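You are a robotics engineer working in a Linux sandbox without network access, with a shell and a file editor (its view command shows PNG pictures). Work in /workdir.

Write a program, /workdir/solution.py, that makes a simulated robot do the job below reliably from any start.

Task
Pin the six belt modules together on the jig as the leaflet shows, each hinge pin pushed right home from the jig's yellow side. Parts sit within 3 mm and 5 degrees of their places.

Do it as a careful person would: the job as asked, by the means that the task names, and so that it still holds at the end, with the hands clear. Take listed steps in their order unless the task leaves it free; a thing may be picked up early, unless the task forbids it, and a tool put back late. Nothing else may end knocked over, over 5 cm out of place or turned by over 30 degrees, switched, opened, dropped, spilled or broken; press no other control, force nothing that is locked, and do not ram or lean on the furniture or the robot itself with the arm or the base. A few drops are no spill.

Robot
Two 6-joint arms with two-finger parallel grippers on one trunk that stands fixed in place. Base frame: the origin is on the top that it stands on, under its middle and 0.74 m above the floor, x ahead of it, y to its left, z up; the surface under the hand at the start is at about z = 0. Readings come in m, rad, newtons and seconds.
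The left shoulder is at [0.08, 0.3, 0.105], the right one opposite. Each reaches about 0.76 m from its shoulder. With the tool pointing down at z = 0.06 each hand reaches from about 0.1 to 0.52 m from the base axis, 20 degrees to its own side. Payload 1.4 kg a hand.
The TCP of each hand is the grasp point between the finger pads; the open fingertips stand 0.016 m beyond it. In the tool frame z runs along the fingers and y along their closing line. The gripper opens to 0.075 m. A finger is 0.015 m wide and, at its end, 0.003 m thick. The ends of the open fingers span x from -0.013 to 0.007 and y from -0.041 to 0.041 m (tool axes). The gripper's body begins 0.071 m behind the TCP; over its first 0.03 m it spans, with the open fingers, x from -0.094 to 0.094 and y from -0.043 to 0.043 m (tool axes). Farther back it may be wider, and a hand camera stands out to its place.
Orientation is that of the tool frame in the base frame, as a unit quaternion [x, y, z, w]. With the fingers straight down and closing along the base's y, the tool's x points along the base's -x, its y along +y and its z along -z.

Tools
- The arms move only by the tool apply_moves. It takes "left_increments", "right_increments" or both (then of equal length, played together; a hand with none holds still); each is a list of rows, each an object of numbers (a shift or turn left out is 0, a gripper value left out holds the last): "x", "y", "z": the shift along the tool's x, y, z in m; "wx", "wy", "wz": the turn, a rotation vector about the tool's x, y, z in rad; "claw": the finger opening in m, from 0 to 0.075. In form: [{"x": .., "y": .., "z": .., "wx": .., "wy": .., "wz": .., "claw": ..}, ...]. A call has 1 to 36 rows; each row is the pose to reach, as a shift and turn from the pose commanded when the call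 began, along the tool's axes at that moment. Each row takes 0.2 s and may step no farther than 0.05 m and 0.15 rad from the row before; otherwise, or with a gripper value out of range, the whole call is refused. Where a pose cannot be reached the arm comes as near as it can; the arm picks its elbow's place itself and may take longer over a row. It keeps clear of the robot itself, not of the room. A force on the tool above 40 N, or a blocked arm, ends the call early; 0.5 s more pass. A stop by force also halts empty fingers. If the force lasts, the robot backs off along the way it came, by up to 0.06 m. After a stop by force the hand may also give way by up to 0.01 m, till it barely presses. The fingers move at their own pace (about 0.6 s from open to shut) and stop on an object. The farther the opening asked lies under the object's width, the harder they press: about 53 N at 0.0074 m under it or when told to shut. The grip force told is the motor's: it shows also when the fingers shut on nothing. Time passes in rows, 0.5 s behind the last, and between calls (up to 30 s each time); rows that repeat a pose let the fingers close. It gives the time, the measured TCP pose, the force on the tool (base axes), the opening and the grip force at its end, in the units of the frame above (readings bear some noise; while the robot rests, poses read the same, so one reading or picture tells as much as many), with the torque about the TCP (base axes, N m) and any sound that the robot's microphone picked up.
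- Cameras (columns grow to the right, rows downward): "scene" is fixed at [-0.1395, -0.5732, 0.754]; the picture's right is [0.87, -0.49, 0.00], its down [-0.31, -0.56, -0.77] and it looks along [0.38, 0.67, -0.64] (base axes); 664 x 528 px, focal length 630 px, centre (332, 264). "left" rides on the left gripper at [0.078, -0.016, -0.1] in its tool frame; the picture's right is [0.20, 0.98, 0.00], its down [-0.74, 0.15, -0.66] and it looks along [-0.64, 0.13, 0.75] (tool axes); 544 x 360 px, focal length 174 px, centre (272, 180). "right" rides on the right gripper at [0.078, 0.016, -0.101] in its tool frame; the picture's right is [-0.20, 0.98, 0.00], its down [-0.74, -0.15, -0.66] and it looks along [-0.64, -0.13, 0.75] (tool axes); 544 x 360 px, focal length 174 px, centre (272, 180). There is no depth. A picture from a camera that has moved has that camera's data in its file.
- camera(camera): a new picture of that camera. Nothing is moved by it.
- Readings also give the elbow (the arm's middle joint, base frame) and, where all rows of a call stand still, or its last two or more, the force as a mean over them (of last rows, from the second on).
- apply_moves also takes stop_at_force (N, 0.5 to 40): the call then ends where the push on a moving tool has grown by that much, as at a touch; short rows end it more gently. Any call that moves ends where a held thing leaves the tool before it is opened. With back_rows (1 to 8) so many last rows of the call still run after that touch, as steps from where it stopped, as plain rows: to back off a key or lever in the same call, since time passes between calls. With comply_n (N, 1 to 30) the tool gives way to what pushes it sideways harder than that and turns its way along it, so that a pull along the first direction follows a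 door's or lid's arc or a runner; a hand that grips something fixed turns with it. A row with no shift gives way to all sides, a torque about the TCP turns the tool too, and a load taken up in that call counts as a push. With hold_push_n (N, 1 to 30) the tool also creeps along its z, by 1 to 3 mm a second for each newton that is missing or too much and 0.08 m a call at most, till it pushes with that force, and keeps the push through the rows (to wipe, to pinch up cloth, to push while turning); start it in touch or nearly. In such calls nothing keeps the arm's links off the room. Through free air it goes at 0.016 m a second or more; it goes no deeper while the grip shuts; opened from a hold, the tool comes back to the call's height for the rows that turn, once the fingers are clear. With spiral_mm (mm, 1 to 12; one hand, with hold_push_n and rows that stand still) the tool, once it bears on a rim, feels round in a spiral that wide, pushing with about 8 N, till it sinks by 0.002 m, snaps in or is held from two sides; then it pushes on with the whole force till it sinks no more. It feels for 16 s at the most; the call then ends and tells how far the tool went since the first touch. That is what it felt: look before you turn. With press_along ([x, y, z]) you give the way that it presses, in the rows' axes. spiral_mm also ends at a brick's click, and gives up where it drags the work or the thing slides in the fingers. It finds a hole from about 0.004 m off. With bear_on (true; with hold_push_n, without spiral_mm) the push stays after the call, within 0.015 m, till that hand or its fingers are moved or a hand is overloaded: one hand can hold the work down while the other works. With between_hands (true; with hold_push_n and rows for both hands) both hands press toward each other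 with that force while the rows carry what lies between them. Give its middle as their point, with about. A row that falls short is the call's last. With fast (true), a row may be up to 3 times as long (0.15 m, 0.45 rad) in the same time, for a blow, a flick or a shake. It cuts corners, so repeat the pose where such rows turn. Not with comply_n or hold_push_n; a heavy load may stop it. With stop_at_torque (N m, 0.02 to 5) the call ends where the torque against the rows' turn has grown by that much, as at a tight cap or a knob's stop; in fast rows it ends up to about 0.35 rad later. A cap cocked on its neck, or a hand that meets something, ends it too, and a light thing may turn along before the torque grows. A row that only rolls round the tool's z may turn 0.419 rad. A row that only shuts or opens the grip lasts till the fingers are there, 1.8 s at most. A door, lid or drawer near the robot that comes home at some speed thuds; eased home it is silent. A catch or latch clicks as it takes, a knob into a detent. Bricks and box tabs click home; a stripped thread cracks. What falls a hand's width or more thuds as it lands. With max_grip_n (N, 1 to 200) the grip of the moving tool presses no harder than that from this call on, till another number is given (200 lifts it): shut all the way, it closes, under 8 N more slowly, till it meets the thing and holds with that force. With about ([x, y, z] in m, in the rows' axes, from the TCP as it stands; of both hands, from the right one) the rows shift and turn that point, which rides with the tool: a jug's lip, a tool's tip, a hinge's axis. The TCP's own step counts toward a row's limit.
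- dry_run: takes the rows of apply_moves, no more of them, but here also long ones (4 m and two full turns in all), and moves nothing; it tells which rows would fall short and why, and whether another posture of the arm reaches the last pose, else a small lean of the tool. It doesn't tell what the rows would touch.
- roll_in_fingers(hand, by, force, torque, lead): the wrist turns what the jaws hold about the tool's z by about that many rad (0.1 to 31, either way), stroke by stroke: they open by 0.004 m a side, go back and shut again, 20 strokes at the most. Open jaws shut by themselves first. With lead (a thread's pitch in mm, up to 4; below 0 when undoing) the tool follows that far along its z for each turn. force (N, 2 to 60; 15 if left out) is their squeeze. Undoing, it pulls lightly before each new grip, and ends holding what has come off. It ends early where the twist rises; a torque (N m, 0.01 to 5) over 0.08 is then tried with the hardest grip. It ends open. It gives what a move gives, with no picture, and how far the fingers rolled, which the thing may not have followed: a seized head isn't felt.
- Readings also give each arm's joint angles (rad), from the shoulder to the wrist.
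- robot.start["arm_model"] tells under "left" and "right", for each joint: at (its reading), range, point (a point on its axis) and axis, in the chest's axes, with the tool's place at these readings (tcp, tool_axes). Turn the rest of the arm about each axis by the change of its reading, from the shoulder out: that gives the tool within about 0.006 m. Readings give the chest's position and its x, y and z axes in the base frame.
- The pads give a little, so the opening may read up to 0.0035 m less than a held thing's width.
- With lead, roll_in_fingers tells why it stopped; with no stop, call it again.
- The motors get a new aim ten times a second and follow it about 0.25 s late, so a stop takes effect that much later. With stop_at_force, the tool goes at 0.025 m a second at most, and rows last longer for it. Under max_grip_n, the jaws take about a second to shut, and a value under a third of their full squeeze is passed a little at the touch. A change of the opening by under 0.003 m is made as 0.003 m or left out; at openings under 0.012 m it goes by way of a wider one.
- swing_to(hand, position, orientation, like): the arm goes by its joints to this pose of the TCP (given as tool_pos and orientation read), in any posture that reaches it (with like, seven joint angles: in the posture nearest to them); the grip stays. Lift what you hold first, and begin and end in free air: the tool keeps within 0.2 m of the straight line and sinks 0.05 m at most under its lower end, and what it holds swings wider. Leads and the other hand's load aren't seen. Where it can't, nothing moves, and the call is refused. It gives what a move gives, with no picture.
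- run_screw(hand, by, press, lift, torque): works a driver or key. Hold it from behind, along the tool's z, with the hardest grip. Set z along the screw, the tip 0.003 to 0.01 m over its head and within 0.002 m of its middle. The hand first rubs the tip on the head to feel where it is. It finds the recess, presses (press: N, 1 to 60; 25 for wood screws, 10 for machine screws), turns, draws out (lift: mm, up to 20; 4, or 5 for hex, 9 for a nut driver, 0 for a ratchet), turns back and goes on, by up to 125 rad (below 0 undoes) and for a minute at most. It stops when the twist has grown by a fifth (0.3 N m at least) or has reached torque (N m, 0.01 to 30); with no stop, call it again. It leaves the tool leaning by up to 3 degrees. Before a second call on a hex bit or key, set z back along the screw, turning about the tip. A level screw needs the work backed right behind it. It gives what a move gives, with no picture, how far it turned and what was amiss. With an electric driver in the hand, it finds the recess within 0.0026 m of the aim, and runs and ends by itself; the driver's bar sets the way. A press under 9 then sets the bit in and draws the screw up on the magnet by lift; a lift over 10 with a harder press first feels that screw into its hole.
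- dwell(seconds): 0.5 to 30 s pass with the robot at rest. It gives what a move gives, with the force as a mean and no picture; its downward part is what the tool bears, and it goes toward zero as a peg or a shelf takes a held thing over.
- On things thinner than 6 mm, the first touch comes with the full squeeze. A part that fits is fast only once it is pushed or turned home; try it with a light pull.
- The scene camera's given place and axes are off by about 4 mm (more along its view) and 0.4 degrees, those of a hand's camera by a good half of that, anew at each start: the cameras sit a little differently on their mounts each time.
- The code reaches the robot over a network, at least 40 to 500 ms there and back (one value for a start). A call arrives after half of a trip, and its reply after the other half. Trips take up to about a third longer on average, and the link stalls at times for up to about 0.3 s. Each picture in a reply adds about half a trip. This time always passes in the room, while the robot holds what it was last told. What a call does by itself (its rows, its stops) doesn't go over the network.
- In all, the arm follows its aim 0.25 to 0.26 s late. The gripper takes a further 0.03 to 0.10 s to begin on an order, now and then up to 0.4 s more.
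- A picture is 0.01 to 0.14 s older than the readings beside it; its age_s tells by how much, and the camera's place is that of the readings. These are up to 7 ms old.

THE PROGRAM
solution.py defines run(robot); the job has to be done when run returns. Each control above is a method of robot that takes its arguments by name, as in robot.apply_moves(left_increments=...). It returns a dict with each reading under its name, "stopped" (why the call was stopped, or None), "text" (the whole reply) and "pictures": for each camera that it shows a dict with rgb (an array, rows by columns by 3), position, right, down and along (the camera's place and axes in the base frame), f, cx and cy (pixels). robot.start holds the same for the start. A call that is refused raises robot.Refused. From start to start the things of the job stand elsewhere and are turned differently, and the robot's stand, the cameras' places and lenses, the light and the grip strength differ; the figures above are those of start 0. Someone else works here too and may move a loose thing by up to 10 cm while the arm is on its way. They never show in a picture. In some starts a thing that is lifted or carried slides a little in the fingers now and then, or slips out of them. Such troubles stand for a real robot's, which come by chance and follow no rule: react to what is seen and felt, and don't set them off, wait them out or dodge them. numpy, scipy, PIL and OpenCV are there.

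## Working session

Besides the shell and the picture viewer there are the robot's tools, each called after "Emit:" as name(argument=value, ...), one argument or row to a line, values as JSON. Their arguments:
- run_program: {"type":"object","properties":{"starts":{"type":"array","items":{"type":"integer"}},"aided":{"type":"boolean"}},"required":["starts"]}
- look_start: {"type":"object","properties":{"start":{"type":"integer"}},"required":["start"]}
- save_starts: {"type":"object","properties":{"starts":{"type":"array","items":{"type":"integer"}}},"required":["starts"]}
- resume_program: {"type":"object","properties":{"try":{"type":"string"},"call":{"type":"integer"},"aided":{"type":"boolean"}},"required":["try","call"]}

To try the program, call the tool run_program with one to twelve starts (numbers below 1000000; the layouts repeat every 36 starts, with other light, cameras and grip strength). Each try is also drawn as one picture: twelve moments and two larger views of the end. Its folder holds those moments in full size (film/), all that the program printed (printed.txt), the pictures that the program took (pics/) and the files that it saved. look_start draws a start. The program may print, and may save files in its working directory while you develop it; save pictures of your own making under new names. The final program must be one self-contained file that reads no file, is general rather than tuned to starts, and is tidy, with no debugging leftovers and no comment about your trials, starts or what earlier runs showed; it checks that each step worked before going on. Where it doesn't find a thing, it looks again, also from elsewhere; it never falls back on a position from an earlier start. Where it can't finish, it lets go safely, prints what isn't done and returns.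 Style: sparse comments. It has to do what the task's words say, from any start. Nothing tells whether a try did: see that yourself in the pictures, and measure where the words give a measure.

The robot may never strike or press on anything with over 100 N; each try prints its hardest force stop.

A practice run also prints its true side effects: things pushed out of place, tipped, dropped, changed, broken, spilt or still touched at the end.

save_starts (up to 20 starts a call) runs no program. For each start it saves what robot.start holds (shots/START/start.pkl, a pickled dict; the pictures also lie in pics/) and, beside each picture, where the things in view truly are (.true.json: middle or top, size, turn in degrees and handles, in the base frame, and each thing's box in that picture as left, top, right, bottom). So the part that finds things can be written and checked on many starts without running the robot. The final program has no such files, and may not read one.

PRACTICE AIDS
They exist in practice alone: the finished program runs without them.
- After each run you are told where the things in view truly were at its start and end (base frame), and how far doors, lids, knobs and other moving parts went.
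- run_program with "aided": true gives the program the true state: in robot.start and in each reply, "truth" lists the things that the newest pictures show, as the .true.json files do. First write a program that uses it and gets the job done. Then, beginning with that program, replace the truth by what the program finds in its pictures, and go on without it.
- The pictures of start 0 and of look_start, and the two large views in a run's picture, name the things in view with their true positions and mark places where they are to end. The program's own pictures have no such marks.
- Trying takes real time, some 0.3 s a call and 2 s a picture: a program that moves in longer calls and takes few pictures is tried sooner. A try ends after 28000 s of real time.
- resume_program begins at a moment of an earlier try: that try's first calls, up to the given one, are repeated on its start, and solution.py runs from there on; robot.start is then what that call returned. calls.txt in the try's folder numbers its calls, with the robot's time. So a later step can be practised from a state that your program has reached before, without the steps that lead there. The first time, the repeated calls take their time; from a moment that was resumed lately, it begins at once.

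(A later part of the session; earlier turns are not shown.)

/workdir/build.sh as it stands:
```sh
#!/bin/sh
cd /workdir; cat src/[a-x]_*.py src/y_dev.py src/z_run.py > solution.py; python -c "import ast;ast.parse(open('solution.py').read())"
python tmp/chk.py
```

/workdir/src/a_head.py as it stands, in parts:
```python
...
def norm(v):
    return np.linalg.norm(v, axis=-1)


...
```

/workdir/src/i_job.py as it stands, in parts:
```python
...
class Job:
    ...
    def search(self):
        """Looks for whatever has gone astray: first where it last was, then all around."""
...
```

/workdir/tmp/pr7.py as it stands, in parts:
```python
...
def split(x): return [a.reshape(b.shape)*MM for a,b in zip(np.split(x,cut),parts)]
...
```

View /workdir/tmp/b.png

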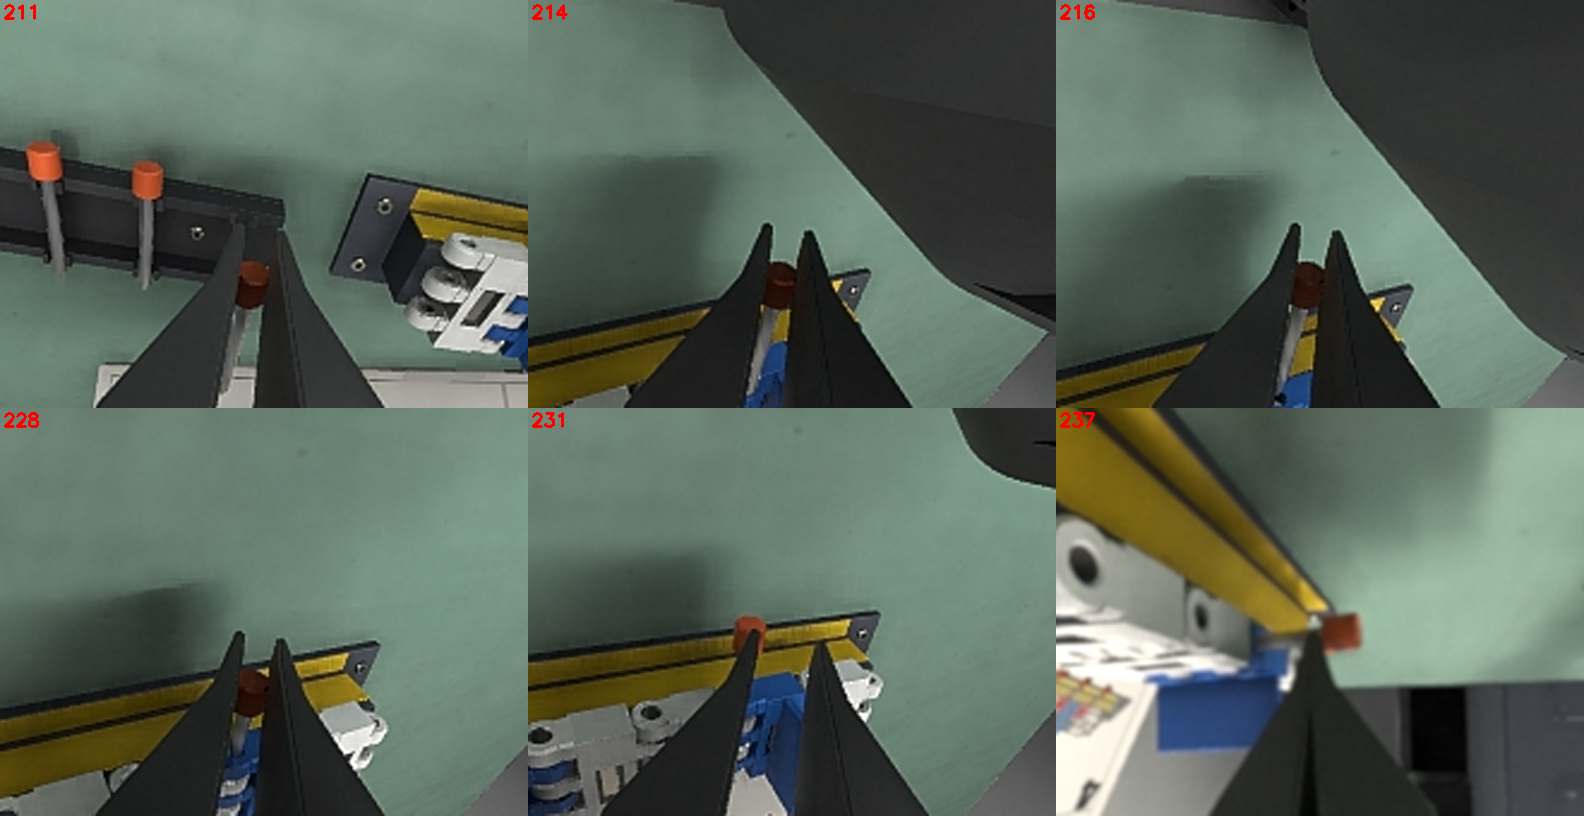

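View /workdir/tmp/a.png

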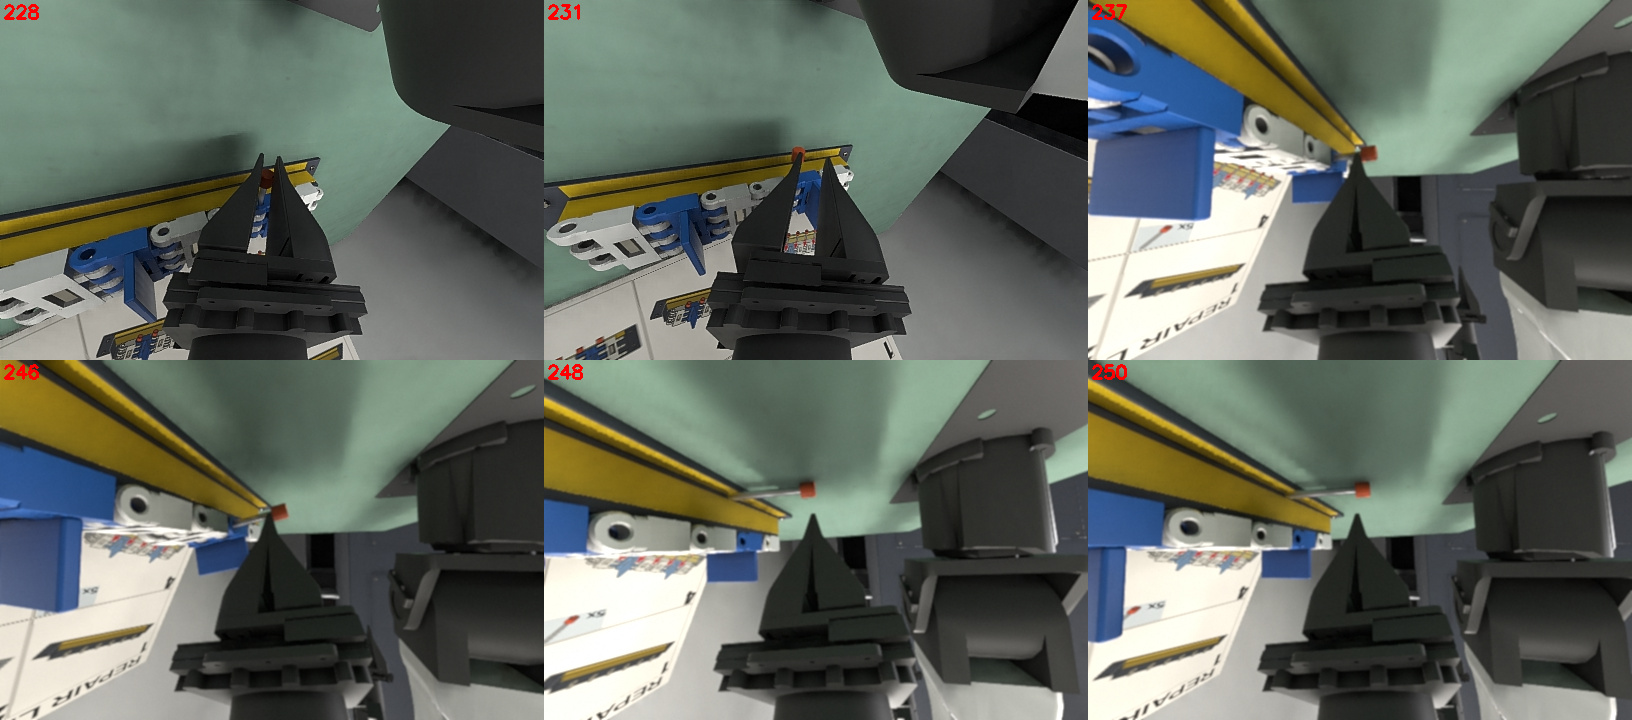

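```bash
cd /workdir && python - <<'E'
import glob,re,numpy as np,collections
J={}
for k,v in {(255,-50):[1,7,13,20,23,24,27,30,33,34,35],(255,50):[2,4,10,15,18,25],(255,-150):[5,16],(255,-200):[6,8,12,21,31,32],(255,250):[9,17,22,29],(205,-200):[3,26,28],(205,-250):[19],(205,200):[0],(155,-200):[11],(155,250):[14]}.items():
    for l in v: J[l]=k
C=collections.defaultdict(list)
for f in sorted(glob.glob('runs/04[0-4]*/log.txt')+glob.glob('runs/03[6-8]*/log.txt')):
    s=int(f.split('start')[1].split('/')[0]); L=open(f).read().split('\n')
    for i,l in enumerate(L):
        if l.startswith('PUSH'):
            w=l.split(); n,hand,cost=int(w[1]),w[2],float(w[3])
            blk=[]
            for m in L[i+1:]:
                if m.startswith(('   pushed','TROUBLE')): break
                blk.append(m)
            jig=[m for m in blk if '] jig' in m]; miss=[m for m in blk if 'miss' in m]
            sc=[float(re.search(r's([\d.]+)',m.split('jig')[1]).group(1)) for m in jig]
            mm=[np.linalg.norm(np.array(re.search(r'\[(.*)\]',m).group(1).split(),float)[:3]) for m in miss]
            st=[np.linalg.norm(np.array(re.search(r's[\d.]+ \[(.*)\]',m).group(1).split(),float)[:3]) for m in jig[:1]]
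            C[J[s%36],n,hand].append((cost,sc[0] if sc else -1,mm[0] if mm else -1,len(mm),st[0] if st else -1,w[5],w[7],w[9],f.split('/')[1]))
for k in sorted(C):
    v=C[k]; a=np.array([x[:5] for x in v],float)
    far=abs(k[0][1]+(2-k[1])*38-(300 if k[2]=='left' else -300))>400
    if far or a[:,2].max()>4 or k[0]==(255,250): print(k,len(v),'cost %.1f-%.1f score min %.2f miss max %.1f looks max %d step max %.0f'%(a[:,0].min(),a[:,0].max(),a[:,1].min(),a[:,2].max(),a[:,3].max(),a[:,4].max()), collections.Counter(x[5:8] for x in v).most_common(2))
E
cat src/f_motion.py
```

```text
# ---------------------------------------------------------------- the arms

def beads(*strings):
    """Balls (x, y, z, radius) from rows (first, last, count) in mm."""
    return np.vstack([np.linspace(*string) for string in strings]) * MM


def skin(shape, spacing):
    """Points on the edges of a shape's solids."""
    points = np.vstack([np.linspace(a, b, int(norm(b - a) / spacing) + 2)
                        for solid in shape for a, b, _, _ in Solid(solid.corners / MM, OTHER).edges])
    return points[np.unique((points / (.4 * spacing)).round(), axis=0, return_index=True)[1]]


# Balls that fill the trunk and the links, each in its own frame; the gripper's are in the tool's.
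TORSO = beads([(0, 0, 10, 58), (0, 0, 20, 58), 2], [(0, 0, 60, 40), (-8, 0, 90, 40), 2],
              [(-14, 0, 110, 28), (-155, 0, 560, 28), 14])
POST = [beads([(0, 0, 20, 39), (0, 0, 62, 39), 3], [(20, -14, 105, 38), (20, 14, 105, 38), 2]),
        beads([(0, 0, 40, 34), (0, 0, 240, 34), 8])]
LINKS = [beads([(0, 0, 0, 50), (-50, 0, 40, 50), 3], [(-60, 0, 75, 33), (-60, 0, 215, 33), 6]),
         beads([(0, -10, 0, 36), (0, 10, 0, 36), 2], [(-25, 0, 40, 35), (-55, 0, 74, 35), 2]),
         beads([(0, 0, 0, 35), (0, 0, 50, 35), 3]),
         beads(*([(x, -38, -76, 19), (x, 38, -76, 19), 5] for x in (-78, -55, -30, -7)),
               [(-10, 0, -115, 12), (60, -16, -120, 12), 5], [(87, -16, -111, 23), (87, -16, -111, 23), 1])]
# The robot itself keeps these shells of the same links and of a finger off the rounded boxes (centre, half size, radius)
# of each arm's foot, turret and upper arm, of the trunk and of its mast.
SHELLS = [beads([(-58, 0, 76, 39), (-58, 0, 216, 32), 6]),
          beads([(-2, -10, 7, 43), (6, 10, 0, 42), 2], [(-24, 0, 42, 36), (-70, 0, 77, 33), 3]),
          beads([(0, 0, -10, 32), (1, -1, 60, 31), 3]),
          beads([(-71, -20, -83, 28), (-76, 23, -72, 21), 4], [(-41, -27, -81, 18), (-43, 27, -77, 17), 4],
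                [(-6, -20, -78, 21), (-9, 32, -80, 16), 5], [(-9, 5, -115, 9), (65, -18, -125, 9), 6],
                [(81, -19, -110, 19), (98, -15, -109, 6), 2])]
FINGER_SHELL = beads([(2, 1, 9, 9), (0, 9, -15, 7), 4], [(-8, -1, 11, 6), (-36, 9, -30, 10), 5],
                     [(2, 1, -5, 9), (0, 23, -63, 9), 4], [(-20, 8, -31, 10), (-79, 13, -63, 20), 5])
FOOT, TURRET, UPPER_ARM, TRUNK, MAST = (np.array(boxes) * MM for boxes in (
    [(0, 0, 32, 33, 99, 32, 5)], [(10, 0, 84, 1, 29, 4, 28), (21, 0, 104, 8, 2, 4, 36)],
    [(0, 0, 22, 7, 6, 21, 35), (-1, 0, 160, 5, 6, 90, 27)], [(-5, 0, 17, 17, 11, 17, 36), (-1, 0, 65, 8, 6, 20, 21)],
    [(-2, 0, 239, 8, 3, 241, 13)]))
FIXED = [(pose(BASES[0]), FOOT), (pose(BASES[1]), FOOT), (pose(), TRUNK), (pose([-.008, 0, .11], rot(-.335 * Y)), MAST)]
FINGER_SKIN = skin(SHAPES["finger+"].blocks, 5 * MM)
LOAD_SKIN = {kind: skin(SHAPES[kind].blocks, 12 * MM) for kind in (WHITE, BLUE, ORANGE)}
MOUNT = pose([.078, -.016, -.101], Rotation.from_matrix(
    [[.2035, -.7386, -.6427], [.9791, .1535, .1337], [0, -.6564, .7544]]).as_matrix())

OPEN = 0.075
BRISK = 0.19                                                    # m / s
STIFFNESS = np.array([80, 80, 80, 10, 10, 10])                  # N m / rad
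FRICTION = np.array([.003, .0055, .005, .004, .003, .004])       # rad by which a moving joint trails
BIAS = np.array([.02, .02, .02, .04, .04, .04])                 # how far the joints truly stand from their readings
PLAY = np.array([.003, .004, .004, .006, .006, .006])           # the part of that which changes with posture
SHIVER = np.outer(np.linspace(.023, .005, 11) * (-1) ** np.arange(11), [.6, 1, -1, 1, .8, .8])


class Trouble(Exception):
    """A step did not work out."""


class NoWay(Trouble):
    """No hand can take a step at all."""


class Arm:
    def __init__(self, world, robot, hand):
        self.world, self.robot, self.hand, self.side = world, robot, hand, SIDE[hand]
        self.bias, self.play = Unknown(world, np.zeros(6), BIAS), Unknown(world, np.zeros(6), PLAY)
        mount = np.diag([1, self.side, 1, 1]) @ MOUNT @ np.diag([self.side, 1, 1, 1])
        self.camera = Body(world, None, mount, spread(2 * MM, 2 * MM, .003, .003), self)
        self.fingers = [Body(world, kind, pose(), np.zeros(6), self) for kind in ("finger+", "finger-")]
        self.gripper = self.fingers + [Body(world, "palm", pose(), np.zeros(6), self)]
        self.read, self.cached = np.zeros(6), (None, None)
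        self.note(robot.start)
        self.command, self.lagging = tool_pose(hand, self.read), False
        world.arms.append(self)

    def note(self, reply):
        read = np.delete(np.array(reply[self.hand + "_joint angles"], float), 2)
        miss = reply[self.hand + "_tool_pos"] - tool_pose(self.hand, read)[:3, 3]
        J = jacobian(self.hand, read)[:3]
        self.latest = read + J.T @ np.linalg.solve(J @ J.T + .002 * np.eye(3), miss), reply[self.hand + "_width"]
        self.assume(*self.latest)

    def assume(self, read, width):
        kept = np.exp(-norm(read - self.read))
        self.play.value = kept * self.play.value
        self.play.fade(kept, PLAY)
        self.read, self.width = read, width
        for finger, side in zip(self.fingers, (1, -1)):
            finger.value = pose(side * width / 2 * Y)

    @property
    def offset(self):
        return self.bias.value + self.play.value

    @property
    def q(self):
        return self.read + self.offset

    @property
    def other(self):
        return next(arm for arm in self.world.arms if arm is not self)

    @property
    def pose(self):
        key = self.q.tobytes()
        if key != self.cached[0]:
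            self.cached = key, tool_pose(self.hand, self.q)
        return self.cached[1]

    @property
    def load(self):
        return next((b for b in self.world.bodies if b.parent is self and b not in self.gripper), None)

    def sway(self):
        H = np.zeros((6, len(self.world.cov)))
        H[:, self.bias.slot] = H[:, self.play.slot] = twist_at(self.pose[:3, 3]) @ jacobian(self.hand, self.q)
        return H

    def balls(self, q, links=LINKS, first=2):
        frames = link_frames(self.hand, q)
        places = np.concatenate([carry(frames[..., k, :, :], balls[:, :3] * [1, self.side, 1])
                                 for k, balls in enumerate(links, first)], -2)
        radii = np.broadcast_to(np.vstack(links)[:, 3:], places.shape[:-1] + (1,))
        return np.concatenate([places, radii], -1)

    # -- room to move

    def room(self, qs, width, load=None, ignore=(), floor=0.0, alone=False):
        """Per posture, three clearances: of the bulky parts, of the fingers and the load (kind, pose), and from the robot."""
        balls = self.balls(qs)
        fine = [(FINGER_SKIN + width / 2 * Y) * [1, side, 1] for side in (1, -1)]
        held = carry(load[1], LOAD_SKIN[load[0]]) if load else np.zeros((0, 3))
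        fine = carry(tool_pose(self.hand, qs), np.vstack([*fine, held]))
        things = [(b.shape, b.pose) for b in self.world.bodies if not isinstance(b.parent, Arm) and b not in ignore]
        bulky = (np.minimum(nearness(things, balls[..., :3], .08), self.world.inward(balls)) - balls[..., 3]).min(1)
        slim = np.minimum(nearness(things, fine, .03), fine[..., 2] - floor).min(1)
        others = self.other.parked if alone else self.other.q
        return np.array([bulky, slim, np.min([self.berth(qs - self.offset, width, others - self.other.offset),
                                              self.berth(qs, width, others, held[::4]) + 4 * MM], 0)])

    def berth(self, qs, width, others, held=np.zeros((0, 3))):
        """How far the robot's own check is from stopping the arm, with the other arm in this posture."""
        fingers = [(FINGER_SHELL + [0, width / 2, 0, 0]) * [1, side, 1, 1] for side in (1, -1)]
        hand = np.vstack([SHELLS[3], *fingers, np.insert(held * [1, self.side, 1], 3, 4 * MM, 1)])
        balls, own, far = self.balls(qs, [*SHELLS[:3], hand]), link_frames(self.hand, qs), link_frames(self.other.hand, others)
        gaps = [clearance(balls, T, boxes) for T, boxes in FIXED + [(own[:, 0], TURRET), (far[0], TURRET), (far[1], UPPER_ARM)]]
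        gaps.append(clearance(balls[:, len(SHELLS[0]) + len(SHELLS[1]):], own[:, 1], UPPER_ARM))
        return np.min(gaps + [apart(balls, self.other.balls(others)) - 10 * MM], 0)

    def indoors(self, q):
        balls = self.balls(q)
        return (self.world.inward(balls) - balls[:, 3]).min() > .015

    @property
    def parked(self):
        """Turned as far away from the other arm as the room allows, and right round if the jig stands close by."""
        if self.world.jig.present and norm(self.world.jig.place - BASES[0] * [1, self.side, 1]) < .19:
            return lookout(-2.5, .8)
        return next(filter(self.indoors, PARKINGS), PARKINGS[-1])

    def park(self):
        if norm(self.q - self.parked) > .25:
            self.go(self.route(self.parked, self.width), BRISK)

    def route(self, goal, width, slopes=(.25, 0)):
        """Joint waypoints to the goal that keep clear of everything known; from a tight end, the room grows by a slope."""
        start, load = self.q, self.load and (self.load.kind, self.load.value)
        ends = np.array([start, goal])
        tight, places = self.room(ends, width, load, floor=.04) - MM, tool_pose(self.hand, ends)[:, :3, 3]

        def roomy(qs, slope):
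            away = norm(tool_pose(self.hand, qs)[:, None, :3, 3] - places)
            wanted = np.minimum((tight + slope * away[:, None]).min(2), [.012, .018, .02])
            return (self.room(qs, width, load, floor=.04).T >= wanted).all()

        scatter, rise = np.array([.5, .6, .5, .4, .2, .6]), [0, -.6, 0, 0, 0, 0]
        for slope in slopes:
            rng = np.random.default_rng(0)
            for size in np.r_[0, np.linspace(.05, 1, 300)][:150 if slope else None]:
                vias = [start + (goal - start) * share + size * (scatter * rng.normal(size=6) + rise)
                        for share in np.sort(rng.random(rng.integers(1, 3) * (size > 0)))]
                path = [start, *(np.clip(via, LOW + [.1, .1, .45, .1, .3, .1], HIGH - .1) for via in vias), goal]
                qs = np.vstack([np.linspace(a, b, int(abs(b - a).max() / .035) + 2) for a, b in zip(path, path[1:])])
                if roomy(qs[::5], slope) and roomy(qs, slope):
                    log('   route', self.hand, slope, round(size, 2))
                    return path[1:]
        raise Trouble(f"the {self.hand} arm finds no free way")

    # -- moving

    def nominal(self, qs):
        """The tool's poses as the robot reads them at these true joint postures."""
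        return tool_pose(self.hand, np.clip(np.array(qs) - self.offset, LOW, HIGH))

    def rows(self, poses, claw):
        rows, last = [], np.zeros(3)
        for T in inv(self.command) @ poses:
            turn = rotvec(T[:3, :3])
            last = min(turn, turn - 2 * np.pi * unit(turn), key=lambda vector: norm(vector - last))
            rows.append(dict(zip(("x", "y", "z", "wx", "wy", "wz"), map(float, np.r_[T[:3, 3], last]))))
        if claw is not None:
            rows[0]["claw"] = float(np.clip(claw, 0, OPEN))
        return {self.hand + "_increments": rows}

    def send(self, qs, claw=None):
        """Plays true joint postures, one a row."""
        poses = self.nominal(qs)
        while len(poses):
            turns = np.array([norm(gap(self.command, T)[3:]) for T in poses[1:36]])
            count = 1 + np.cumprod(turns < 2.6).sum()
            try:
                reply = self.robot.apply_moves(**self.rows(poses[:count], claw))
            except self.robot.Refused as why:
                raise Trouble(f"a move was refused: {why}") from why
            for arm in self.world.arms:
                arm.note(reply)
            self.command, poses = poses[count - 1], poses[count:]
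            if reply["stopped"] or any("out of reach" in key for key in reply):
                self.command = tool_pose(self.hand, self.read)
                raise Trouble(f"the {self.hand} arm fell short: {reply['stopped'] or 'out of reach'}")

    def paced(self, path, speed):
        """Rows along joint waypoints that begin at the commanded posture and ease in and out."""
        rows, start = [], self.aimed
        for a, b in zip([start, *path], path):
            poses = tool_pose(self.hand, np.linspace(a, b, 9))
            steps = np.array([gap(A, B) for A, B in zip(poses, poses[1:])])
            count = int(8 * max(norm(steps[:, :3]).max() / (.2 * speed), norm(steps[:, 3:]).max() / .1)) + 1
            if count > 3:
                shares = np.cumsum(np.r_[.3, .6, np.ones(count - 1), .6, .3])
            else:
                shares = np.arange(1., count + 1)
            rows += [a + (b - a) * share / shares[-1] for share in shares]
        return rows

    def go(self, path, speed=.15, claw=None, settle=False):
        """Follows joint waypoints. To settle is to shake off the joints' friction at the end."""
        def allowed(qs):
            return self.berth(qs - self.offset, self.width, self.other.read) > 2 * MM

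        rows, shivers = self.paced(path, speed), path[-1] + SHIVER
        ahead = rows + FRICTION * np.tanh(np.diff([self.q, *rows], axis=0) / .002)
        rows = list(np.where(allowed(ahead)[:, None], ahead, rows))
        rows += [*shivers[allowed(shivers)], path[-1]] if settle else rows[-1:]
        self.send(rows, claw)
        lag, lagged = gap(self.command, tool_pose(self.hand, self.read)), self.lagging
        self.lagging = norm(lag[:3]) > .02 or norm(lag[3:]) > .08
        if self.lagging:
            self.command = nudged(self.command, lagged * lag)
            raise Trouble(f"the {self.hand} arm is held up")
        self.command = nudged(self.command, .35 * settle * lag)

    @property
    def aimed(self):
        return joints_for(self.hand, self.command) + self.offset

    def inch(self, T):
        """A short move in which each joint's command leads it by what friction was seen to take."""
        start, goal = self.aimed, self.posture(T)
        way = np.sign(goal - self.q)
        end = np.where(abs(goal - self.q) < .001, start, goal + way * np.clip((start - self.q) * way, .9 * FRICTION, 4 * FRICTION))
        self.send([end, end])

    def trim(self, T, tolerance, tries=4):
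        """Corrects until the tool is near enough, and gives the miss that is left."""
        for _ in range(tries):
            if (abs(gap(self.pose, T)[:3]) > tolerance).any():
                self.inch(T)
        return gap(self.pose, T)[:3]

    def grip(self, opening):
        rows = self.paced([self.q if opening else self.aimed], BRISK)
        self.send(rows + rows[-1:] * 3, opening)

    def press(self, T, force):
        """Leans on something at this pose: the joints are sent as far beyond it as the force will bend them."""
        q = self.posture(T)
        bend = jacobian(self.hand, q)[:3].T @ force / STIFFNESS
        rise = np.linspace(0, 1, int(norm(force) / 1.5) + 3)[1:]
        self.send([q + share * bend for share in (*rise, 1, *rise[::-1], 0)])
        self.play.doubt(PLAY)

    def posture(self, T):
        q = joints_for(self.hand, T)
        if slack(q - self.offset) < 0:
            raise Trouble(f"the {self.hand} arm cannot reach that far")
        return q

    def reaches(self, T):
        q = joints_for(self.hand, T)
        return slack(q - self.offset) > .05 and self.room(q[None], self.width).min() > .012

    def nearest(self, T):
        """The posture within the joints' limits that comes nearest to a pose; the tool leans if it has to."""
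        low, high = LOW + self.offset + .01, HIGH + self.offset - .01
        return least_squares(lambda q: gap(tool_pose(self.hand, q), T) * np.repeat([100, 3], 3),
                             np.clip(self.q, low + .001, high - .001), bounds=(low, high)).x

    def travel(self, T, claw=None):
        if claw is not None and claw < self.width - 5 * MM:
            self.grip(claw)
        self.go(self.route(self.posture(T), max(self.width, claw or 0)), claw=claw)

    def line(self, poses):
        """Poses on straight lines from the present one through the given ones."""
        for A, B in zip((self.pose, *poses), poses):
            count = int(norm(gap(A, B)[:3]) / .03) + 1
            yield from (nudged(A, gap(A, B) * (k + 1) / count) for k in range(count))

    def slide(self, *poses, speed=.06, settle=False):
        self.go([self.posture(T) for T in self.line(poses)], speed, settle=settle)

    def withdraw(self, *poses):
        self.go([self.nearest(T) for T in self.line(poses)], .06)


def nearness(things, points, far, table=True):
    """Distance of points from the table and from things (shape, pose), exact up to far."""
    distance = points[..., 2].copy() if table else np.full(points.shape[:-1], far)
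    for shape, T in things:
        local = carry(inv(T), points)
        near = ((local > shape.corners.min(0) - far) & (local < shape.corners.max(0) + far)).all(-1)
        if near.any():
            distance[near] = np.min([distance[near]] + [block.outside(local[near]) for block in shape.blocks], 0)
    return distance


def clearance(balls, T, boxes):
    """The least gap between balls and rounded boxes in a frame, per posture."""
    local = (balls[..., :3] - T[..., None, :3, 3]) @ T[..., :3, :3]
    return np.min([norm(np.maximum(abs(local - b[:3]) - b[3:6], 0)) - b[6] - balls[..., 3] for b in boxes], (0, 2))


def apart(a, b):
    """The least gap between moving balls and balls at rest, per posture."""
    square = dot(a[..., :3], a[..., :3])[..., None] + dot(b[:, :3], b[:, :3]) - 2 * a[..., :3] @ b[:, :3].T
    return (np.sqrt(np.maximum(square, 0)) - a[..., 3:] - b[:, 3]).min((1, 2))Traceback (most recent call last):
  File "<stdin>", line 18, in <module>
AttributeError: 'NoneType' object has no attribute 'group'
```

```bash
cd /workdir && cat > tmp/pu.py <<'E'
import glob,re,sys,numpy as np,collections
J={}
for k,v in {(255,-50):[1,7,13,20,23,24,27,30,33,34,35],(255,50):[2,4,10,15,18,25],(255,-150):[5,16],(255,-200):[6,8,12,21,31,32],(255,250):[9,17,22,29],(205,-200):[3,26,28],(205,-250):[19],(205,200):[0],(155,-200):[11],(155,250):[14]}.items():
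    for l in v: J[l]=k
C=collections.defaultdict(list)
for f in sorted(sum((glob.glob(f'runs/{p}*/log.txt') for p in sys.argv[1:]),[])):
    s=int(f.split('start')[1].split('/')[0]); L=open(f).read().split('\n')
    for i,l in enumerate(L):
        if l.startswith('PUSH'):
            w=l.split(); n,hand,cost=int(w[1]),w[2],float(w[3])
            blk=[]
            for m in L[i+1:]:
                if m.startswith(('   pushed','TROUBLE')): break
                blk.append(m)
            jig=[m for m in blk if '] jig' in m]; miss=[m for m in blk if m.startswith('   miss')]
            sc=[float(re.search(r' s([\d.]+)',m.split('jig')[1]).group(1)) for m in jig]
            mm=[np.linalg.norm(np.array(re.search(r'\[(.*)\]',m).group(1).split(),float)[:3]) for m in miss]
            C[J[s%36],n,hand].append((cost,sc[0] if sc else -1,mm[0] if mm else -1,len(mm),w[5],w[7],w[9],f.split('/')[1]))
for k in sorted(C):
    v=C[k]; a=np.array([x[:4] for x in v],float)
    far=abs(k[0][1]+(2-k[1])*38-(300 if k[2]=='left' else -300))>400
    if far or a[:,2].max()>4 or k[0]==(255,250): print(k,len(v),'cost %.1f-%.1f score min %.2f miss max %.1f looks max %d'%(a[:,0].min(),a[:,0].max(),a[:,1].min(),a[:,2].max(),a[:,3].max()), collections.Counter(x[4:7] for x in v).most_common(2), v[a[:,2].argmax()][-1])
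E
python tmp/pu.py 036 037 038 04
```

```text
((205, -250), 0, 'left') 6 cost 0.3-0.4 score min 0.79 miss max 2.5 looks max 3 [(('10', '-30', '270'), 3), (('0', '-30', '180'), 2)] 043_start487
((205, -250), 1, 'left') 7 cost 0.5-0.7 score min 0.81 miss max 2.5 looks max 6 [(('0', '-30', '270'), 7)] 042_start451
((205, -250), 2, 'left') 9 cost 0.8-1.3 score min -1.00 miss max 4.8 looks max 4 [(('0', '-30', '270'), 8), (('10', '-30', '270'), 1)] 036_start307
((205, -250), 3, 'left') 7 cost 1.5-2.2 score min 0.75 miss max 3.5 looks max 5 [(('0', '-45', '270'), 7)] 037_start343
((205, -200), 2, 'left') 11 cost 1.2-1.4 score min 0.58 miss max 2.8 looks max 2 [(('0', '-30', '270'), 11)] 042_start424
((205, -200), 3, 'left') 11 cost 1.2-1.6 score min 0.59 miss max 3.0 looks max 3 [(('0', '-30', '270'), 11)] 040_start1000
((205, -200), 4, 'left') 17 cost 2.0-9.2 score min 0.77 miss max 3.2 looks max 5 [(('0', '-45', '270'), 10), (('0', '-30', '270'), 5)] 040_start1011
((205, 200), 0, 'right') 10 cost 0.7-0.8 score min 0.82 miss max 3.3 looks max 5 [(('10', '45', '90'), 10)] 043_start540
((205, 200), 4, 'right') 10 cost 0.1-0.2 score min 0.84 miss max 1.9 looks max 3 [(('10', '15', '90'), 10)] 043_start576
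((255, -200), 0, 'left') 1 cost 0.0-0.0 score min 0.80 miss max 0.7 looks max 1 [(('0', '0', '180'), 1)] 044_start510
((255, -200), 1, 'left') 1 cost 0.3-0.3 score min 0.89 miss max 0.3 looks max 1 [(('20', '-15', '270'), 1)] 041_start366
((255, -200), 3, 'left') 1 cost 0.2-0.2 score min 0.85 miss max 1.2 looks max 1 [(('10', '-30', '270'), 1)] 041_start366
((255, -200), 4, 'left') 1 cost 0.7-0.7 score min 0.84 miss max 4.8 looks max 5 [(('10', '-45', '270'), 1)] 041_start366
((255, -150), 4, 'left') 1 cost 0.5-0.5 score min 0.81 miss max 1.6 looks max 2 [(('10', '-45', '270'), 1)] 041_start365
((255, -50), 4, 'left') 1 cost 0.4-0.4 score min 0.93 miss max 1.0 looks max 1 [(('20', '-15', '270'), 1)] 041_start361
((255, 50), 0, 'right') 3 cost 0.2-0.2 score min 0.88 miss max 0.9 looks max 1 [(('10', '15', '90'), 3)] 036_start298
((255, 250), 0, 'left') 9 cost 0.2-0.4 score min -1.00 miss max 1.6 looks max 2 [(('10', '-30', '90'), 4), (('0', '-15', '90'), 3)] 038_start353
((255, 250), 1, 'left') 6 cost 0.4-0.7 score min 0.82 miss max 1.6 looks max 2 [(('0', '-30', '90'), 3), (('-10', '15', '90'), 1)] 042_start418
((255, 250), 1, 'right') 2 cost 0.3-0.3 score min 0.83 miss max 3.3 looks max 3 [(('10', '45', '90'), 2)] 036_start297
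((255, 250), 2, 'left') 8 cost 0.3-0.4 score min 0.78 miss max 1.4 looks max 1 [(('0', '0', '270'), 5), (('10', '0', '270'), 3)] 042_start418
((255, 250), 3, 'left') 4 cost 0.1-0.3 score min 0.82 miss max 1.0 looks max 1 [(('10', '0', '270'), 2), (('10', '30', '270'), 1)] 044_start513
((255, 250), 3, 'right') 4 cost 0.2-0.2 score min 0.85 miss max 2.4 looks max 3 [(('10', '30', '90'), 4)] 042_start418
((255, 250), 4, 'left') 6 cost 0.1-0.2 score min 0.83 miss max 1.7 looks max 2 [(('10', '15', '270'), 4), (('10', '0', '270'), 2)] 044_start513
((255, 250), 4, 'right') 2 cost 0.2-0.2 score min 0.88 miss max 2.0 looks max 3 [(('10', '15', '90'), 1), (('20', '15', '90'), 1)] 038_start353
```

```bash
cd /workdir && cp solution.py old/final_047.py && cp -r src old/src_047 && cat src/d_belief.py src/e_view.py; ./build.sh
```

```text
# ---------------------------------------------------------------- what is believed to be where

class Unknown:
    """Six numbers of the belief."""

    def __init__(self, world, value, sigma):
        self.world, self.value = world, value
        self.slot = slice(len(world.cov), len(world.cov) + 6)
        world.cov = np.pad(world.cov, (0, 6))
        world.unknowns.append(self)
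        self.forget(sigma)

    def forget(self, sigma):
        self.fade(0.0, sigma)

    def fade(self, kept, sigma):
        cov = self.world.cov
        cov[self.slot] *= kept
        cov[:, self.slot] *= kept
        self.doubt(np.sqrt(1 - kept ** 2) * np.asarray(sigma))

    def doubt(self, sigma):
        self.world.cov[self.slot, self.slot] += np.diag(np.square(sigma))

    def shift(self, step):
        self.value = self.value + step


class Body(Unknown):
    """A pose on a parent (a body, an arm, or None for the table), uncertain in its own axes."""

    def __init__(self, world, kind, T, sigma, parent=None):
        super().__init__(world, T, sigma)
        self.kind, self.parent, self.present = kind, parent, kind is not None

    @property
    def shape(self):
        return SHAPES[self.kind]

    @property
    def pose(self):
        return self.value if self.parent is None else self.parent.pose @ self.value

    @property
    def place(self):
        return self.pose[:3, 3]

    def put(self, T, sigma, parent=None):
        self.value, self.parent, self.present = T, parent, True
        self.forget(sigma)

    def rock(self, pivot, sigma):
        """Doubts the turn about a point of its own."""
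        A = twist_at(pivot)[:, 3:] * sigma
        self.world.cov[self.slot, self.slot] += A @ A.T

    def shift(self, step):
        self.value = self.value @ pose(step[:3], rot(step[3:]))

    def sway(self):
        """How the body moves, as a twist about the base origin, with each number of the belief."""
        H = np.zeros((6, len(self.world.cov))) if self.parent is None else self.parent.sway()
        H[:, self.slot] += twist_at(self.place) @ np.kron(np.eye(2), self.pose[:3, :3])
        return H


def twist_at(point):
    A = np.eye(6)
    A[:3, 3:] = skew(point)
    return A


def spread(along, up, tilt, yaw):
    return np.array([along, along, up, tilt, tilt, yaw])


class World:
    def __init__(self):
        self.cov, self.unknowns, self.arms = np.zeros((0, 0)), [], []

    @property
    def bodies(self):
        return [u for u in self.unknowns if isinstance(u, Body) and u.present]

    def shift(self, step):
        for unknown in self.unknowns:
            if step[unknown.slot].any():
                unknown.shift(step[unknown.slot])

    def save(self):
        return self.cov.copy(), [dict(vars(u)) for u in self.unknowns]

    def restore(self, saved):
        self.cov = saved[0].copy()
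        for unknown, state in zip(self.unknowns, saved[1]):
            vars(unknown).update(state)


def cast(bodies, origin, rays):
    """For unit rays: the distance to what is hit first, its colour and its number in bodies (-1: none)."""
    with np.errstate(divide="ignore"):
        depth = np.where(rays[:, 2] < 0, (-MM - origin[2]) / rays[:, 2], 9.0)
    colour, owner = np.where(rays[:, 2] < 0, TABLE, OTHER), np.full(len(rays), -1)
    for number, body in enumerate(bodies):
        T = inv(body.pose)
        start, local = carry(T, origin), rays @ T[:3, :3].T
        for solid in body.shape.solids:
            toward = solid.centre - start
            near = np.flatnonzero((local @ toward) ** 2 > toward @ toward - solid.radius ** 2)
            if len(near):
                entry = solid.entry(start, local[near])
                first = entry < depth[near]
                depth[near[first]], colour[near[first]], owner[near[first]] = entry[first], solid.colour, number
    return depth, colour, owner


# ---------------------------------------------------------------- pictures

RING = np.array([(np.cos(a), np.sin(a), 0) for a in degrees(0, 345, 15)])
BALL = unit(np.array([p for p in itertools.product((-1, 0, 1), repeat=3) if any(p)], float))
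EDGE_NOISE = 2.0    # px, for one px of edge; generous, since neighbours err alike


def ramp(value, zero, one):
    return np.clip((value - zero) / (one - zero), 0, 1)


def table_colour(images):
    pixels = np.vstack([image.reshape(-1, 3)[::7] for image in images]) + 4.0
    red, blue = np.log(pixels[:, 1] / pixels[:, 0]), np.log(pixels[:, 1] / pixels[:, 2])
    green = (pixels[:, 1] > 45) & (red > .05) & (blue > 0) & (red + blue > .25) & (red + blue < 1.2)
    return np.median(pixels[green], 0) - 4 if green.sum() > 500 else np.array([102., 123., 105.])


def colour_maps(rgb, table):
    """How well each pixel suits each colour, judged against the table's green."""
    logs = np.log((cv2.GaussianBlur(rgb.astype(np.float32), (0, 0), .6) + 8) / np.float32(table + 8))
    a, b, light = logs[..., 0] - logs[..., 1], logs[..., 2] - logs[..., 1], logs.mean(-1)
    blue, orange = ramp(b - a, .2, .45), ramp(a, .42, .6) * ramp(b, .15, 0)
    yellow = ramp(b, -.12, -.35) * (1 - orange) * ramp(a, .1, .2)
    plain = np.clip(1 - blue - orange - yellow, 0, 1)
    green = plain * ramp(a + b, .21, .11) * ramp(light, -1.2, -.7) * ramp(light, .65, .45)
    grey = plain - green
    white = grey * (.6 + .4 * ramp(light, -.9, .1)) * ramp(light, -1.5, -1.)
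    return np.stack([green, white, blue, yellow, orange, grey * ramp(light, .1, -.4), grey + .4 * green, np.full_like(a, .5)])


class View:
    """A picture with the camera that took it and how the arms stood."""

    def __init__(self, world, camera, picture, table):
        self.world, self.camera, self.rgb = world, camera, picture["rgb"]
        self.focal, self.centre = picture["f"], np.array([picture["cx"], picture["cy"]]) - .5
        self.size = np.array(self.rgb.shape[1::-1])
        self.postures = [(arm.read, arm.width) for arm in world.arms]
        self.maps = colour_maps(self.rgb, table)
        root = np.sqrt(self.rgb.astype(np.float32) / 255)
        light = root @ np.float32([.3, .59, .11])
        self.tones = np.dstack([light, root[..., 0] - light, root[..., 2] - light])
        self.blurred = {}
        self.open = self.unhidden()

    def recall(self):
        for arm, posture in zip(self.world.arms, self.postures):
            arm.assume(*posture)

    def pixels(self, seen):
        return seen[..., :2] / np.maximum(seen[..., 2:], .005) * self.focal + self.centre

    def project(self, points):
        return self.pixels(carry(inv(self.camera.pose), points))

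    def rays(self, uv):
        return unit(np.c_[(uv - self.centre) / self.focal, np.ones(len(uv))]) @ self.camera.pose[:3, :3].T

    def ground(self, uv, height):
        """Where a pixel's ray meets a level plane."""
        ray, origin = self.rays(np.array([uv]))[0], self.camera.place
        return origin + ray * (height - origin[2]) / min(ray[2], -.02)

    def inside(self, uv, border=0):
        return ((uv >= border) & (uv <= self.size - 1 - border)).all(-1)

    def at(self, image, uv, *layer):
        u, v = np.moveaxis(np.clip(uv + .5, 0, self.size - 1).astype(np.int32), -1, 0)
        return image[(*layer, v, u)]

    def soft(self, blur):
        if blur not in self.blurred:
            self.blurred[blur] = np.stack([cv2.GaussianBlur(m, (0, 0), blur) for m in self.maps]) if blur else self.maps
        return self.blurred[blur]

    def outline(self, body):
        mask = np.zeros(self.rgb.shape[:2], np.uint8)
        T = inv(self.camera.pose) @ body.pose
        for solid in body.shape.solids:
            seen = carry(T, solid.corners)
            if seen[:, 2].max() > .01:
                cv2.fillConvexPoly(mask, cv2.convexHull(self.pixels(seen).round().astype(np.int32)), 1)
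        return mask

    def unhidden(self):
        """Where no arm but the camera's own gripper may stand in the way."""
        mask = np.ones(self.rgb.shape[:2], np.uint8)
        balls = [TORSO] + [arm.balls(arm.q, POST + LINKS[:1 if arm is self.camera.parent else None], 0) for arm in self.world.arms]
        for *place, radius in np.vstack(balls):
            seen = carry(inv(self.camera.pose), place)
            if seen[2] > 1.2 * radius:
                rim = cv2.convexHull(self.pixels(seen + radius * BALL).round().astype(np.int32))
                cv2.fillConvexPoly(mask, rim, 0)
        return mask > 0

    def beyond_gripper(self, group=()):
        """The open part of the picture, less the own gripper and its load unless these are looked at."""
        arm, mask = self.camera.parent, self.open
        if arm is not None and not any(body.parent is arm for body in group):
            for body in self.world.bodies:
                if body.parent is arm:
                    mask = mask & (cv2.dilate(self.outline(body), np.ones((3, 3))) == 0)
        return mask

    def blobs(self, colour, height, least):
        """Patches of a colour as (place, area, share of table around), reckoned on a level plane."""
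        free = self.beyond_gripper()
        strong = self.maps[colour] > (.88 if colour == WHITE else .5)
        mask = cv2.morphologyEx((strong & free).astype(np.uint8), cv2.MORPH_CLOSE, np.ones((3, 3)))
        _, _, stats, middles = cv2.connectedComponentsWithStats(mask)
        found = []
        for pixels, uv in zip(stats[1:, 4], middles[1:]):
            if pixels >= 4:
                place, right, down = (self.ground(uv + step, height) for step in ([0, 0], [1, 0], [0, 1]))
                area = pixels * norm(np.cross(right - place, down - place))
                if area > least and -.1 < place[0] < .75 and abs(place[1]) < .9:
                    ring = self.project(place * [1, 1, 0] + .05 * RING)
                    ring = ring[self.inside(ring) & self.at(free, ring)]
                    found.append((place, area, self.at(self.maps[TABLE], ring).sum() / max(len(ring), 1)))
        return found


class Fit:
    """Brings the belief about a group of bodies into line with one picture."""

    def __init__(self, view, group):
        self.view, self.group, self.world = view, group, view.world
        self.others = [body for body in self.world.bodies if body not in group]
        self.open = view.beyond_gripper(group)
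        self.step = np.zeros(len(self.world.cov))
        self.rng = np.random.default_rng(0)

    def move(self, step):
        self.world.shift(step)
        self.step += step

    def patches(self, count):
        """Points on the group and just around it, with the colours that they should show."""
        view, origin = self.view, self.view.camera.place
        shape = np.max([view.outline(body) for body in self.group], 0)
        rim = int(np.clip(np.sqrt(shape.sum()) / 7, 2, 12))
        v, u = np.nonzero(cv2.dilate(shape, cv2.getStructuringElement(cv2.MORPH_ELLIPSE, (2 * rim + 1,) * 2)))
        rays = view.rays(np.c_[u, v][self.rng.permutation(len(u))[:count]])
        depth, colour, owner = cast(self.group, origin, rays)
        own = owner >= 0
        if own.sum() < 8:
            return None
        nearest = (rays @ rays[own].T).argmax(1)
        depth = np.where(own, depth, np.minimum(depth, depth[own][nearest]))
        behind, backdrop, _ = cast(self.others, origin, rays)
        keep = (behind > depth - MM) & (own | (backdrop != OTHER))
        if not keep.any():
            return None
        colour = np.where(own, colour, backdrop)[keep]
        kinds = colour + 8 * own[keep]
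        weight = np.bincount(kinds)[kinds] ** -.5
        return (origin + rays * depth[:, None])[keep], colour, weight / weight.sum(), own[keep]

    def agreement(self, uv, colour, weight, blur):
        seen = weight * (self.view.inside(uv) & self.view.at(self.open, uv))
        return dot(seen, self.view.at(self.view.soft(blur), uv, colour)) + .35 * (1 - seen.sum(-1))

    def search(self, tries):
        """Cross-entropy search on the colours, within the present doubt."""
        view = self.view
        H = self.group[0].sway() - view.camera.sway()
        values, vectors = np.linalg.eigh(H @ self.world.cov @ H.T)
        vectors, roots = vectors[:, values > 1e-12], np.sqrt(values[values > 1e-12])
        to_state = self.world.cov @ H.T @ vectors / roots
        where, scatter = np.zeros(len(roots)), 1.3 * np.eye(len(roots))
        for _ in range(3):
            found = self.patches(600)
            if found is None:
                return
            points, colour, weight, _ = found
            T, twists = inv(view.camera.pose), (vectors * roots).T
            flow = np.float32((twists[:, None, :3] + np.cross(twists[:, None, 3:], points)) @ T[:3, :3].T)
            seen, best = np.float32(carry(T, points)), np.zeros(len(roots))
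            for _ in range(4):
                steps = best + self.rng.normal(size=(tries, len(roots))) @ scatter.T
                steps[0] = best
                uv = view.pixels(seen + np.tensordot(np.float32(steps), flow, 1))
                reach = np.median(norm(uv - uv[0]))
                if reach < .8:
                    break
                score = self.agreement(uv, colour, weight, int(2 ** np.clip(np.log2(reach / 4) // 1, -1, 3)))
                elite = steps[np.argsort(.002 * dot(steps + where, steps + where) - score)[:tries // 14]]
                best = elite[:len(elite) // 2].mean(0)
                scatter = np.linalg.cholesky(.8 * np.atleast_2d(np.cov(elite.T)) + .2 * scatter @ scatter.T)
                tries = min(tries, 250)
            self.move(to_state @ best)
            where += best
            if reach < .8:
                return

    def edges(self):
        """Per body, the edge samples in sight and the colours on their two sides."""
        view, origin, found = self.view, self.view.camera.place, []
        for body in self.group:
            shape, T = body.shape, body.pose
            sight = shape.points - carry(inv(T), origin)
            a, b = dot(shape.faces_a, sight) < 0, dot(shape.faces_b, sight) < 0
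            ahead = (carry(T, shape.points) - origin) @ view.camera.pose[:3, 2] > .02
            index = np.flatnonzero(ahead & ((a != b) | (a & b & (dot(shape.faces_a, shape.faces_b) < .85))))
            uv = self.lay(body, index)[1]
            index = index[view.inside(uv, 4) & view.at(self.open, uv)]
            points, uv, normal, length = self.lay(body, index)
            rays = view.rays(np.vstack([uv, uv - 1.3 * normal, uv + 1.3 * normal]))
            depth, colour, owner = (x.reshape(3, -1) for x in cast(self.group + self.others, origin, rays))
            distance = norm(points - origin)
            crowded = ((owner[1:] >= len(self.group)) & (depth[1:] < distance - 3 * MM)).any(0)
            keep = (depth[0] > distance - .8 * MM) & ~crowded
            found.append((body, index[keep], colour[1:, keep], np.minimum(length[keep], 3)))
        return found

    def lay(self, body, index):
        shape, T = body.shape, body.pose
        points = carry(T, shape.points[index])
        uv = self.view.project(points)
        along = (self.view.project(points + 1e-4 * shape.tangents[index] @ T[:3, :3].T) - uv) / 1e-4
        return points, uv, unit(along)[:, ::-1] * [1, -1], norm(along) * shape.lengths[index]

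    def trace(self, uv, normal, colours, reach):
        """The likeliest edge on each normal, and the trust in it."""
        view, offsets = self.view, np.arange(-reach - 1, reach + 1.01, .5)
        line, profile = uv[:, None] + offsets[:, None] * normal[:, None], 0
        for side in (-.8, 0, .8):
            spots = np.float32(line + side * normal[:, None, ::-1] * [-1, 1])
            profile += cv2.remap(view.tones, spots[..., 0], spots[..., 1], cv2.INTER_LINEAR, borderMode=cv2.BORDER_REPLICATE) / 3
        slope, offsets = norm(profile[:, 3:] - profile[:, :-3]), offsets[1:-2] + .25
        before, here, after = slope[:, :-2], slope[:, 1:-1], slope[:, 2:]
        offsets = offsets[1:-1] + .25 * np.clip((before - after) / np.minimum(before - 2 * here + after, -1e-6), -1, 1)
        suits = 1
        for colour, side in zip(colours, (-1.6, 1.6)):
            spots = uv[:, None] + (offsets + side)[..., None] * normal[:, None]
            suits = suits * (.2 + .8 * view.at(view.maps, spots, colour[:, None]))
        trust = ((here >= before) & (here > after)) * ramp(here, .02, .08) * np.sqrt(suits)
        pick = np.arange(len(uv)), (trust * np.exp(-.5 * (offsets / (.6 * reach)) ** 2)).argmax(1)
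        return uv + offsets[pick][:, None] * normal, trust[pick]

    def refine(self, reaches):
        """Iterated Kalman update on the edges; gives the share of them that were found."""
        view, cov = self.view, self.world.cov
        for k, reach in enumerate(reaches):
            if k in (0, len(reaches) - 2):
                edges = [edge for edge in self.edges() if len(edge[1])]
            marks = []
            for body, index, colours, length in edges:
                _, uv, normal, _ = self.lay(body, index)
                target, trust = self.trace(uv, normal, colours, reach)
                border = np.where(colours[0] != colours[1], 1, .5 if reach < 3 else .1)
                marks.append((body, index, target, normal, trust, length * border))
            for _ in range(2):
                A, b, hits, total = np.zeros_like(cov), np.zeros(len(cov)), 0.0, 0.0
                T, own = view.camera.pose, view.camera.sway()
                for body, index, target, normal, trust, length in marks:
                    points = carry(body.pose, body.shape.points[index])
                    seen = carry(inv(T), points)
                    miss = dot(target - view.pixels(seen), normal)
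                    pull = np.c_[normal, -dot(normal, seen[:, :2]) / seen[:, 2]] * view.focal / seen[:, 2:] @ T[:3, :3].T
                    J, H = np.c_[pull, np.cross(points, pull)], body.sway() - own
                    weight = length * trust / (1 + (miss / (.33 * reach)) ** 2) / EDGE_NOISE ** 2
                    A += H.T @ (J.T * weight @ J) @ H
                    b += H.T @ (J.T @ (weight * miss))
                    hits += dot(length, np.minimum(2 * trust, 1) * (abs(miss) < .8))
                    total += length.sum()
                gain = np.linalg.solve(np.eye(len(cov)) + cov @ A, cov)
                self.move(gain @ (b + A @ self.step) - self.step)
        self.world.cov = (gain + gain.T) / 2
        return hits / max(total, 30)

    def colour_score(self):
        """How well the colours on the group and around it bear the belief out."""
        found = self.patches(1200)
        if found is None:
            return 0.0
        points, colour, weight, own = found
        uv, scores = self.view.project(points), []
        for part in (own, ~own):
            seen = weight * part * self.view.at(self.open, uv)
            scores.append((dot(seen, self.view.at(self.view.maps, uv, colour)) + 1e-4) / (seen.sum() + 2e-4))
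        return min(scores[0], np.mean(scores))

    def run(self, tries=250):
        """Fits, and gives a score from 0 to 1."""
        if tries:
            self.search(tries)
        return np.sqrt(self.refine((4, 3, 2, 1.5)) * self.colour_score())
```

Emit:
run_program(
  starts=[1037],
  aided=true,
)

```text
start 1037: the program ran to its end; ended at 1121 s after 524 calls; force stops 0; side effects: none; picture: runs/048_start1037/film.png
truly, at the start (base frame, m): belt module middle [0.131, 0.438, 0.008], turned -115.0 degrees; flight module middle [0.314, 0.608, 0.022], turned -178.0 degrees; belt module middle [0.403, 0.472, 0.008], turned -60.0 degrees; belt module middle [0.254, 0.521, 0.008], turned -126.0 degrees; flight module middle [0.172, 0.681, 0.022], turned -53.0 degrees; belt module middle [0.536, 0.555, 0.008], turned -88.0 degrees; hinge pin middle [0.267, 0.047, 0.021], turned -90.0 degrees; hinge pin middle [0.267, 0.002, 0.021], turned -90.0 degrees; hinge pin middle [0.267, -0.039, 0.021], turned -90.0 degrees; hinge pin middle [0.267, -0.084, 0.021], turned -90.0 degrees; hinge pin middle [0.267, -0.125, 0.021], turned -90.0 degrees
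truly, at the end (base frame, m): belt module middle [0.255, 0.269, 0.044], turned 91.0 degrees; flight module middle [0.255, 0.193, 0.058], turned 91.0 degrees; belt module middle [0.255, 0.231, 0.044], turned 92.0 degrees; belt module middle [0.255, 0.345, 0.044], turned 92.0 degrees; flight module middle [0.255, 0.307, 0.058], turned 90.0 degrees; belt module middle [0.255, 0.155, 0.044], turned 90.0 degrees; hinge pin middle [0.2, 0.282, 0.008], turned -75.0 degrees; hinge pin middle [0.25, 0.212, 0.044], turned -88.0 degrees; hinge pin middle [0.25, 0.25, 0.044], turned -89.0 degrees
Setback while pin 2 is not home: a pin is not in its hinge.
Setback while pin 2 is not home: a pin does not find its hole.
Setback while pin 5 is not home: something is not where it was.
Setback while pin 5 is not home: the left arm fell short: out of reach.
Setback while pin 5 is not home: no hand can bring a part to its place.
Setback while pin 5 is not home: no hand can bring a part to its place.
Not done: pin 5 is not home
troubles 6 odd 2 calls 525
```

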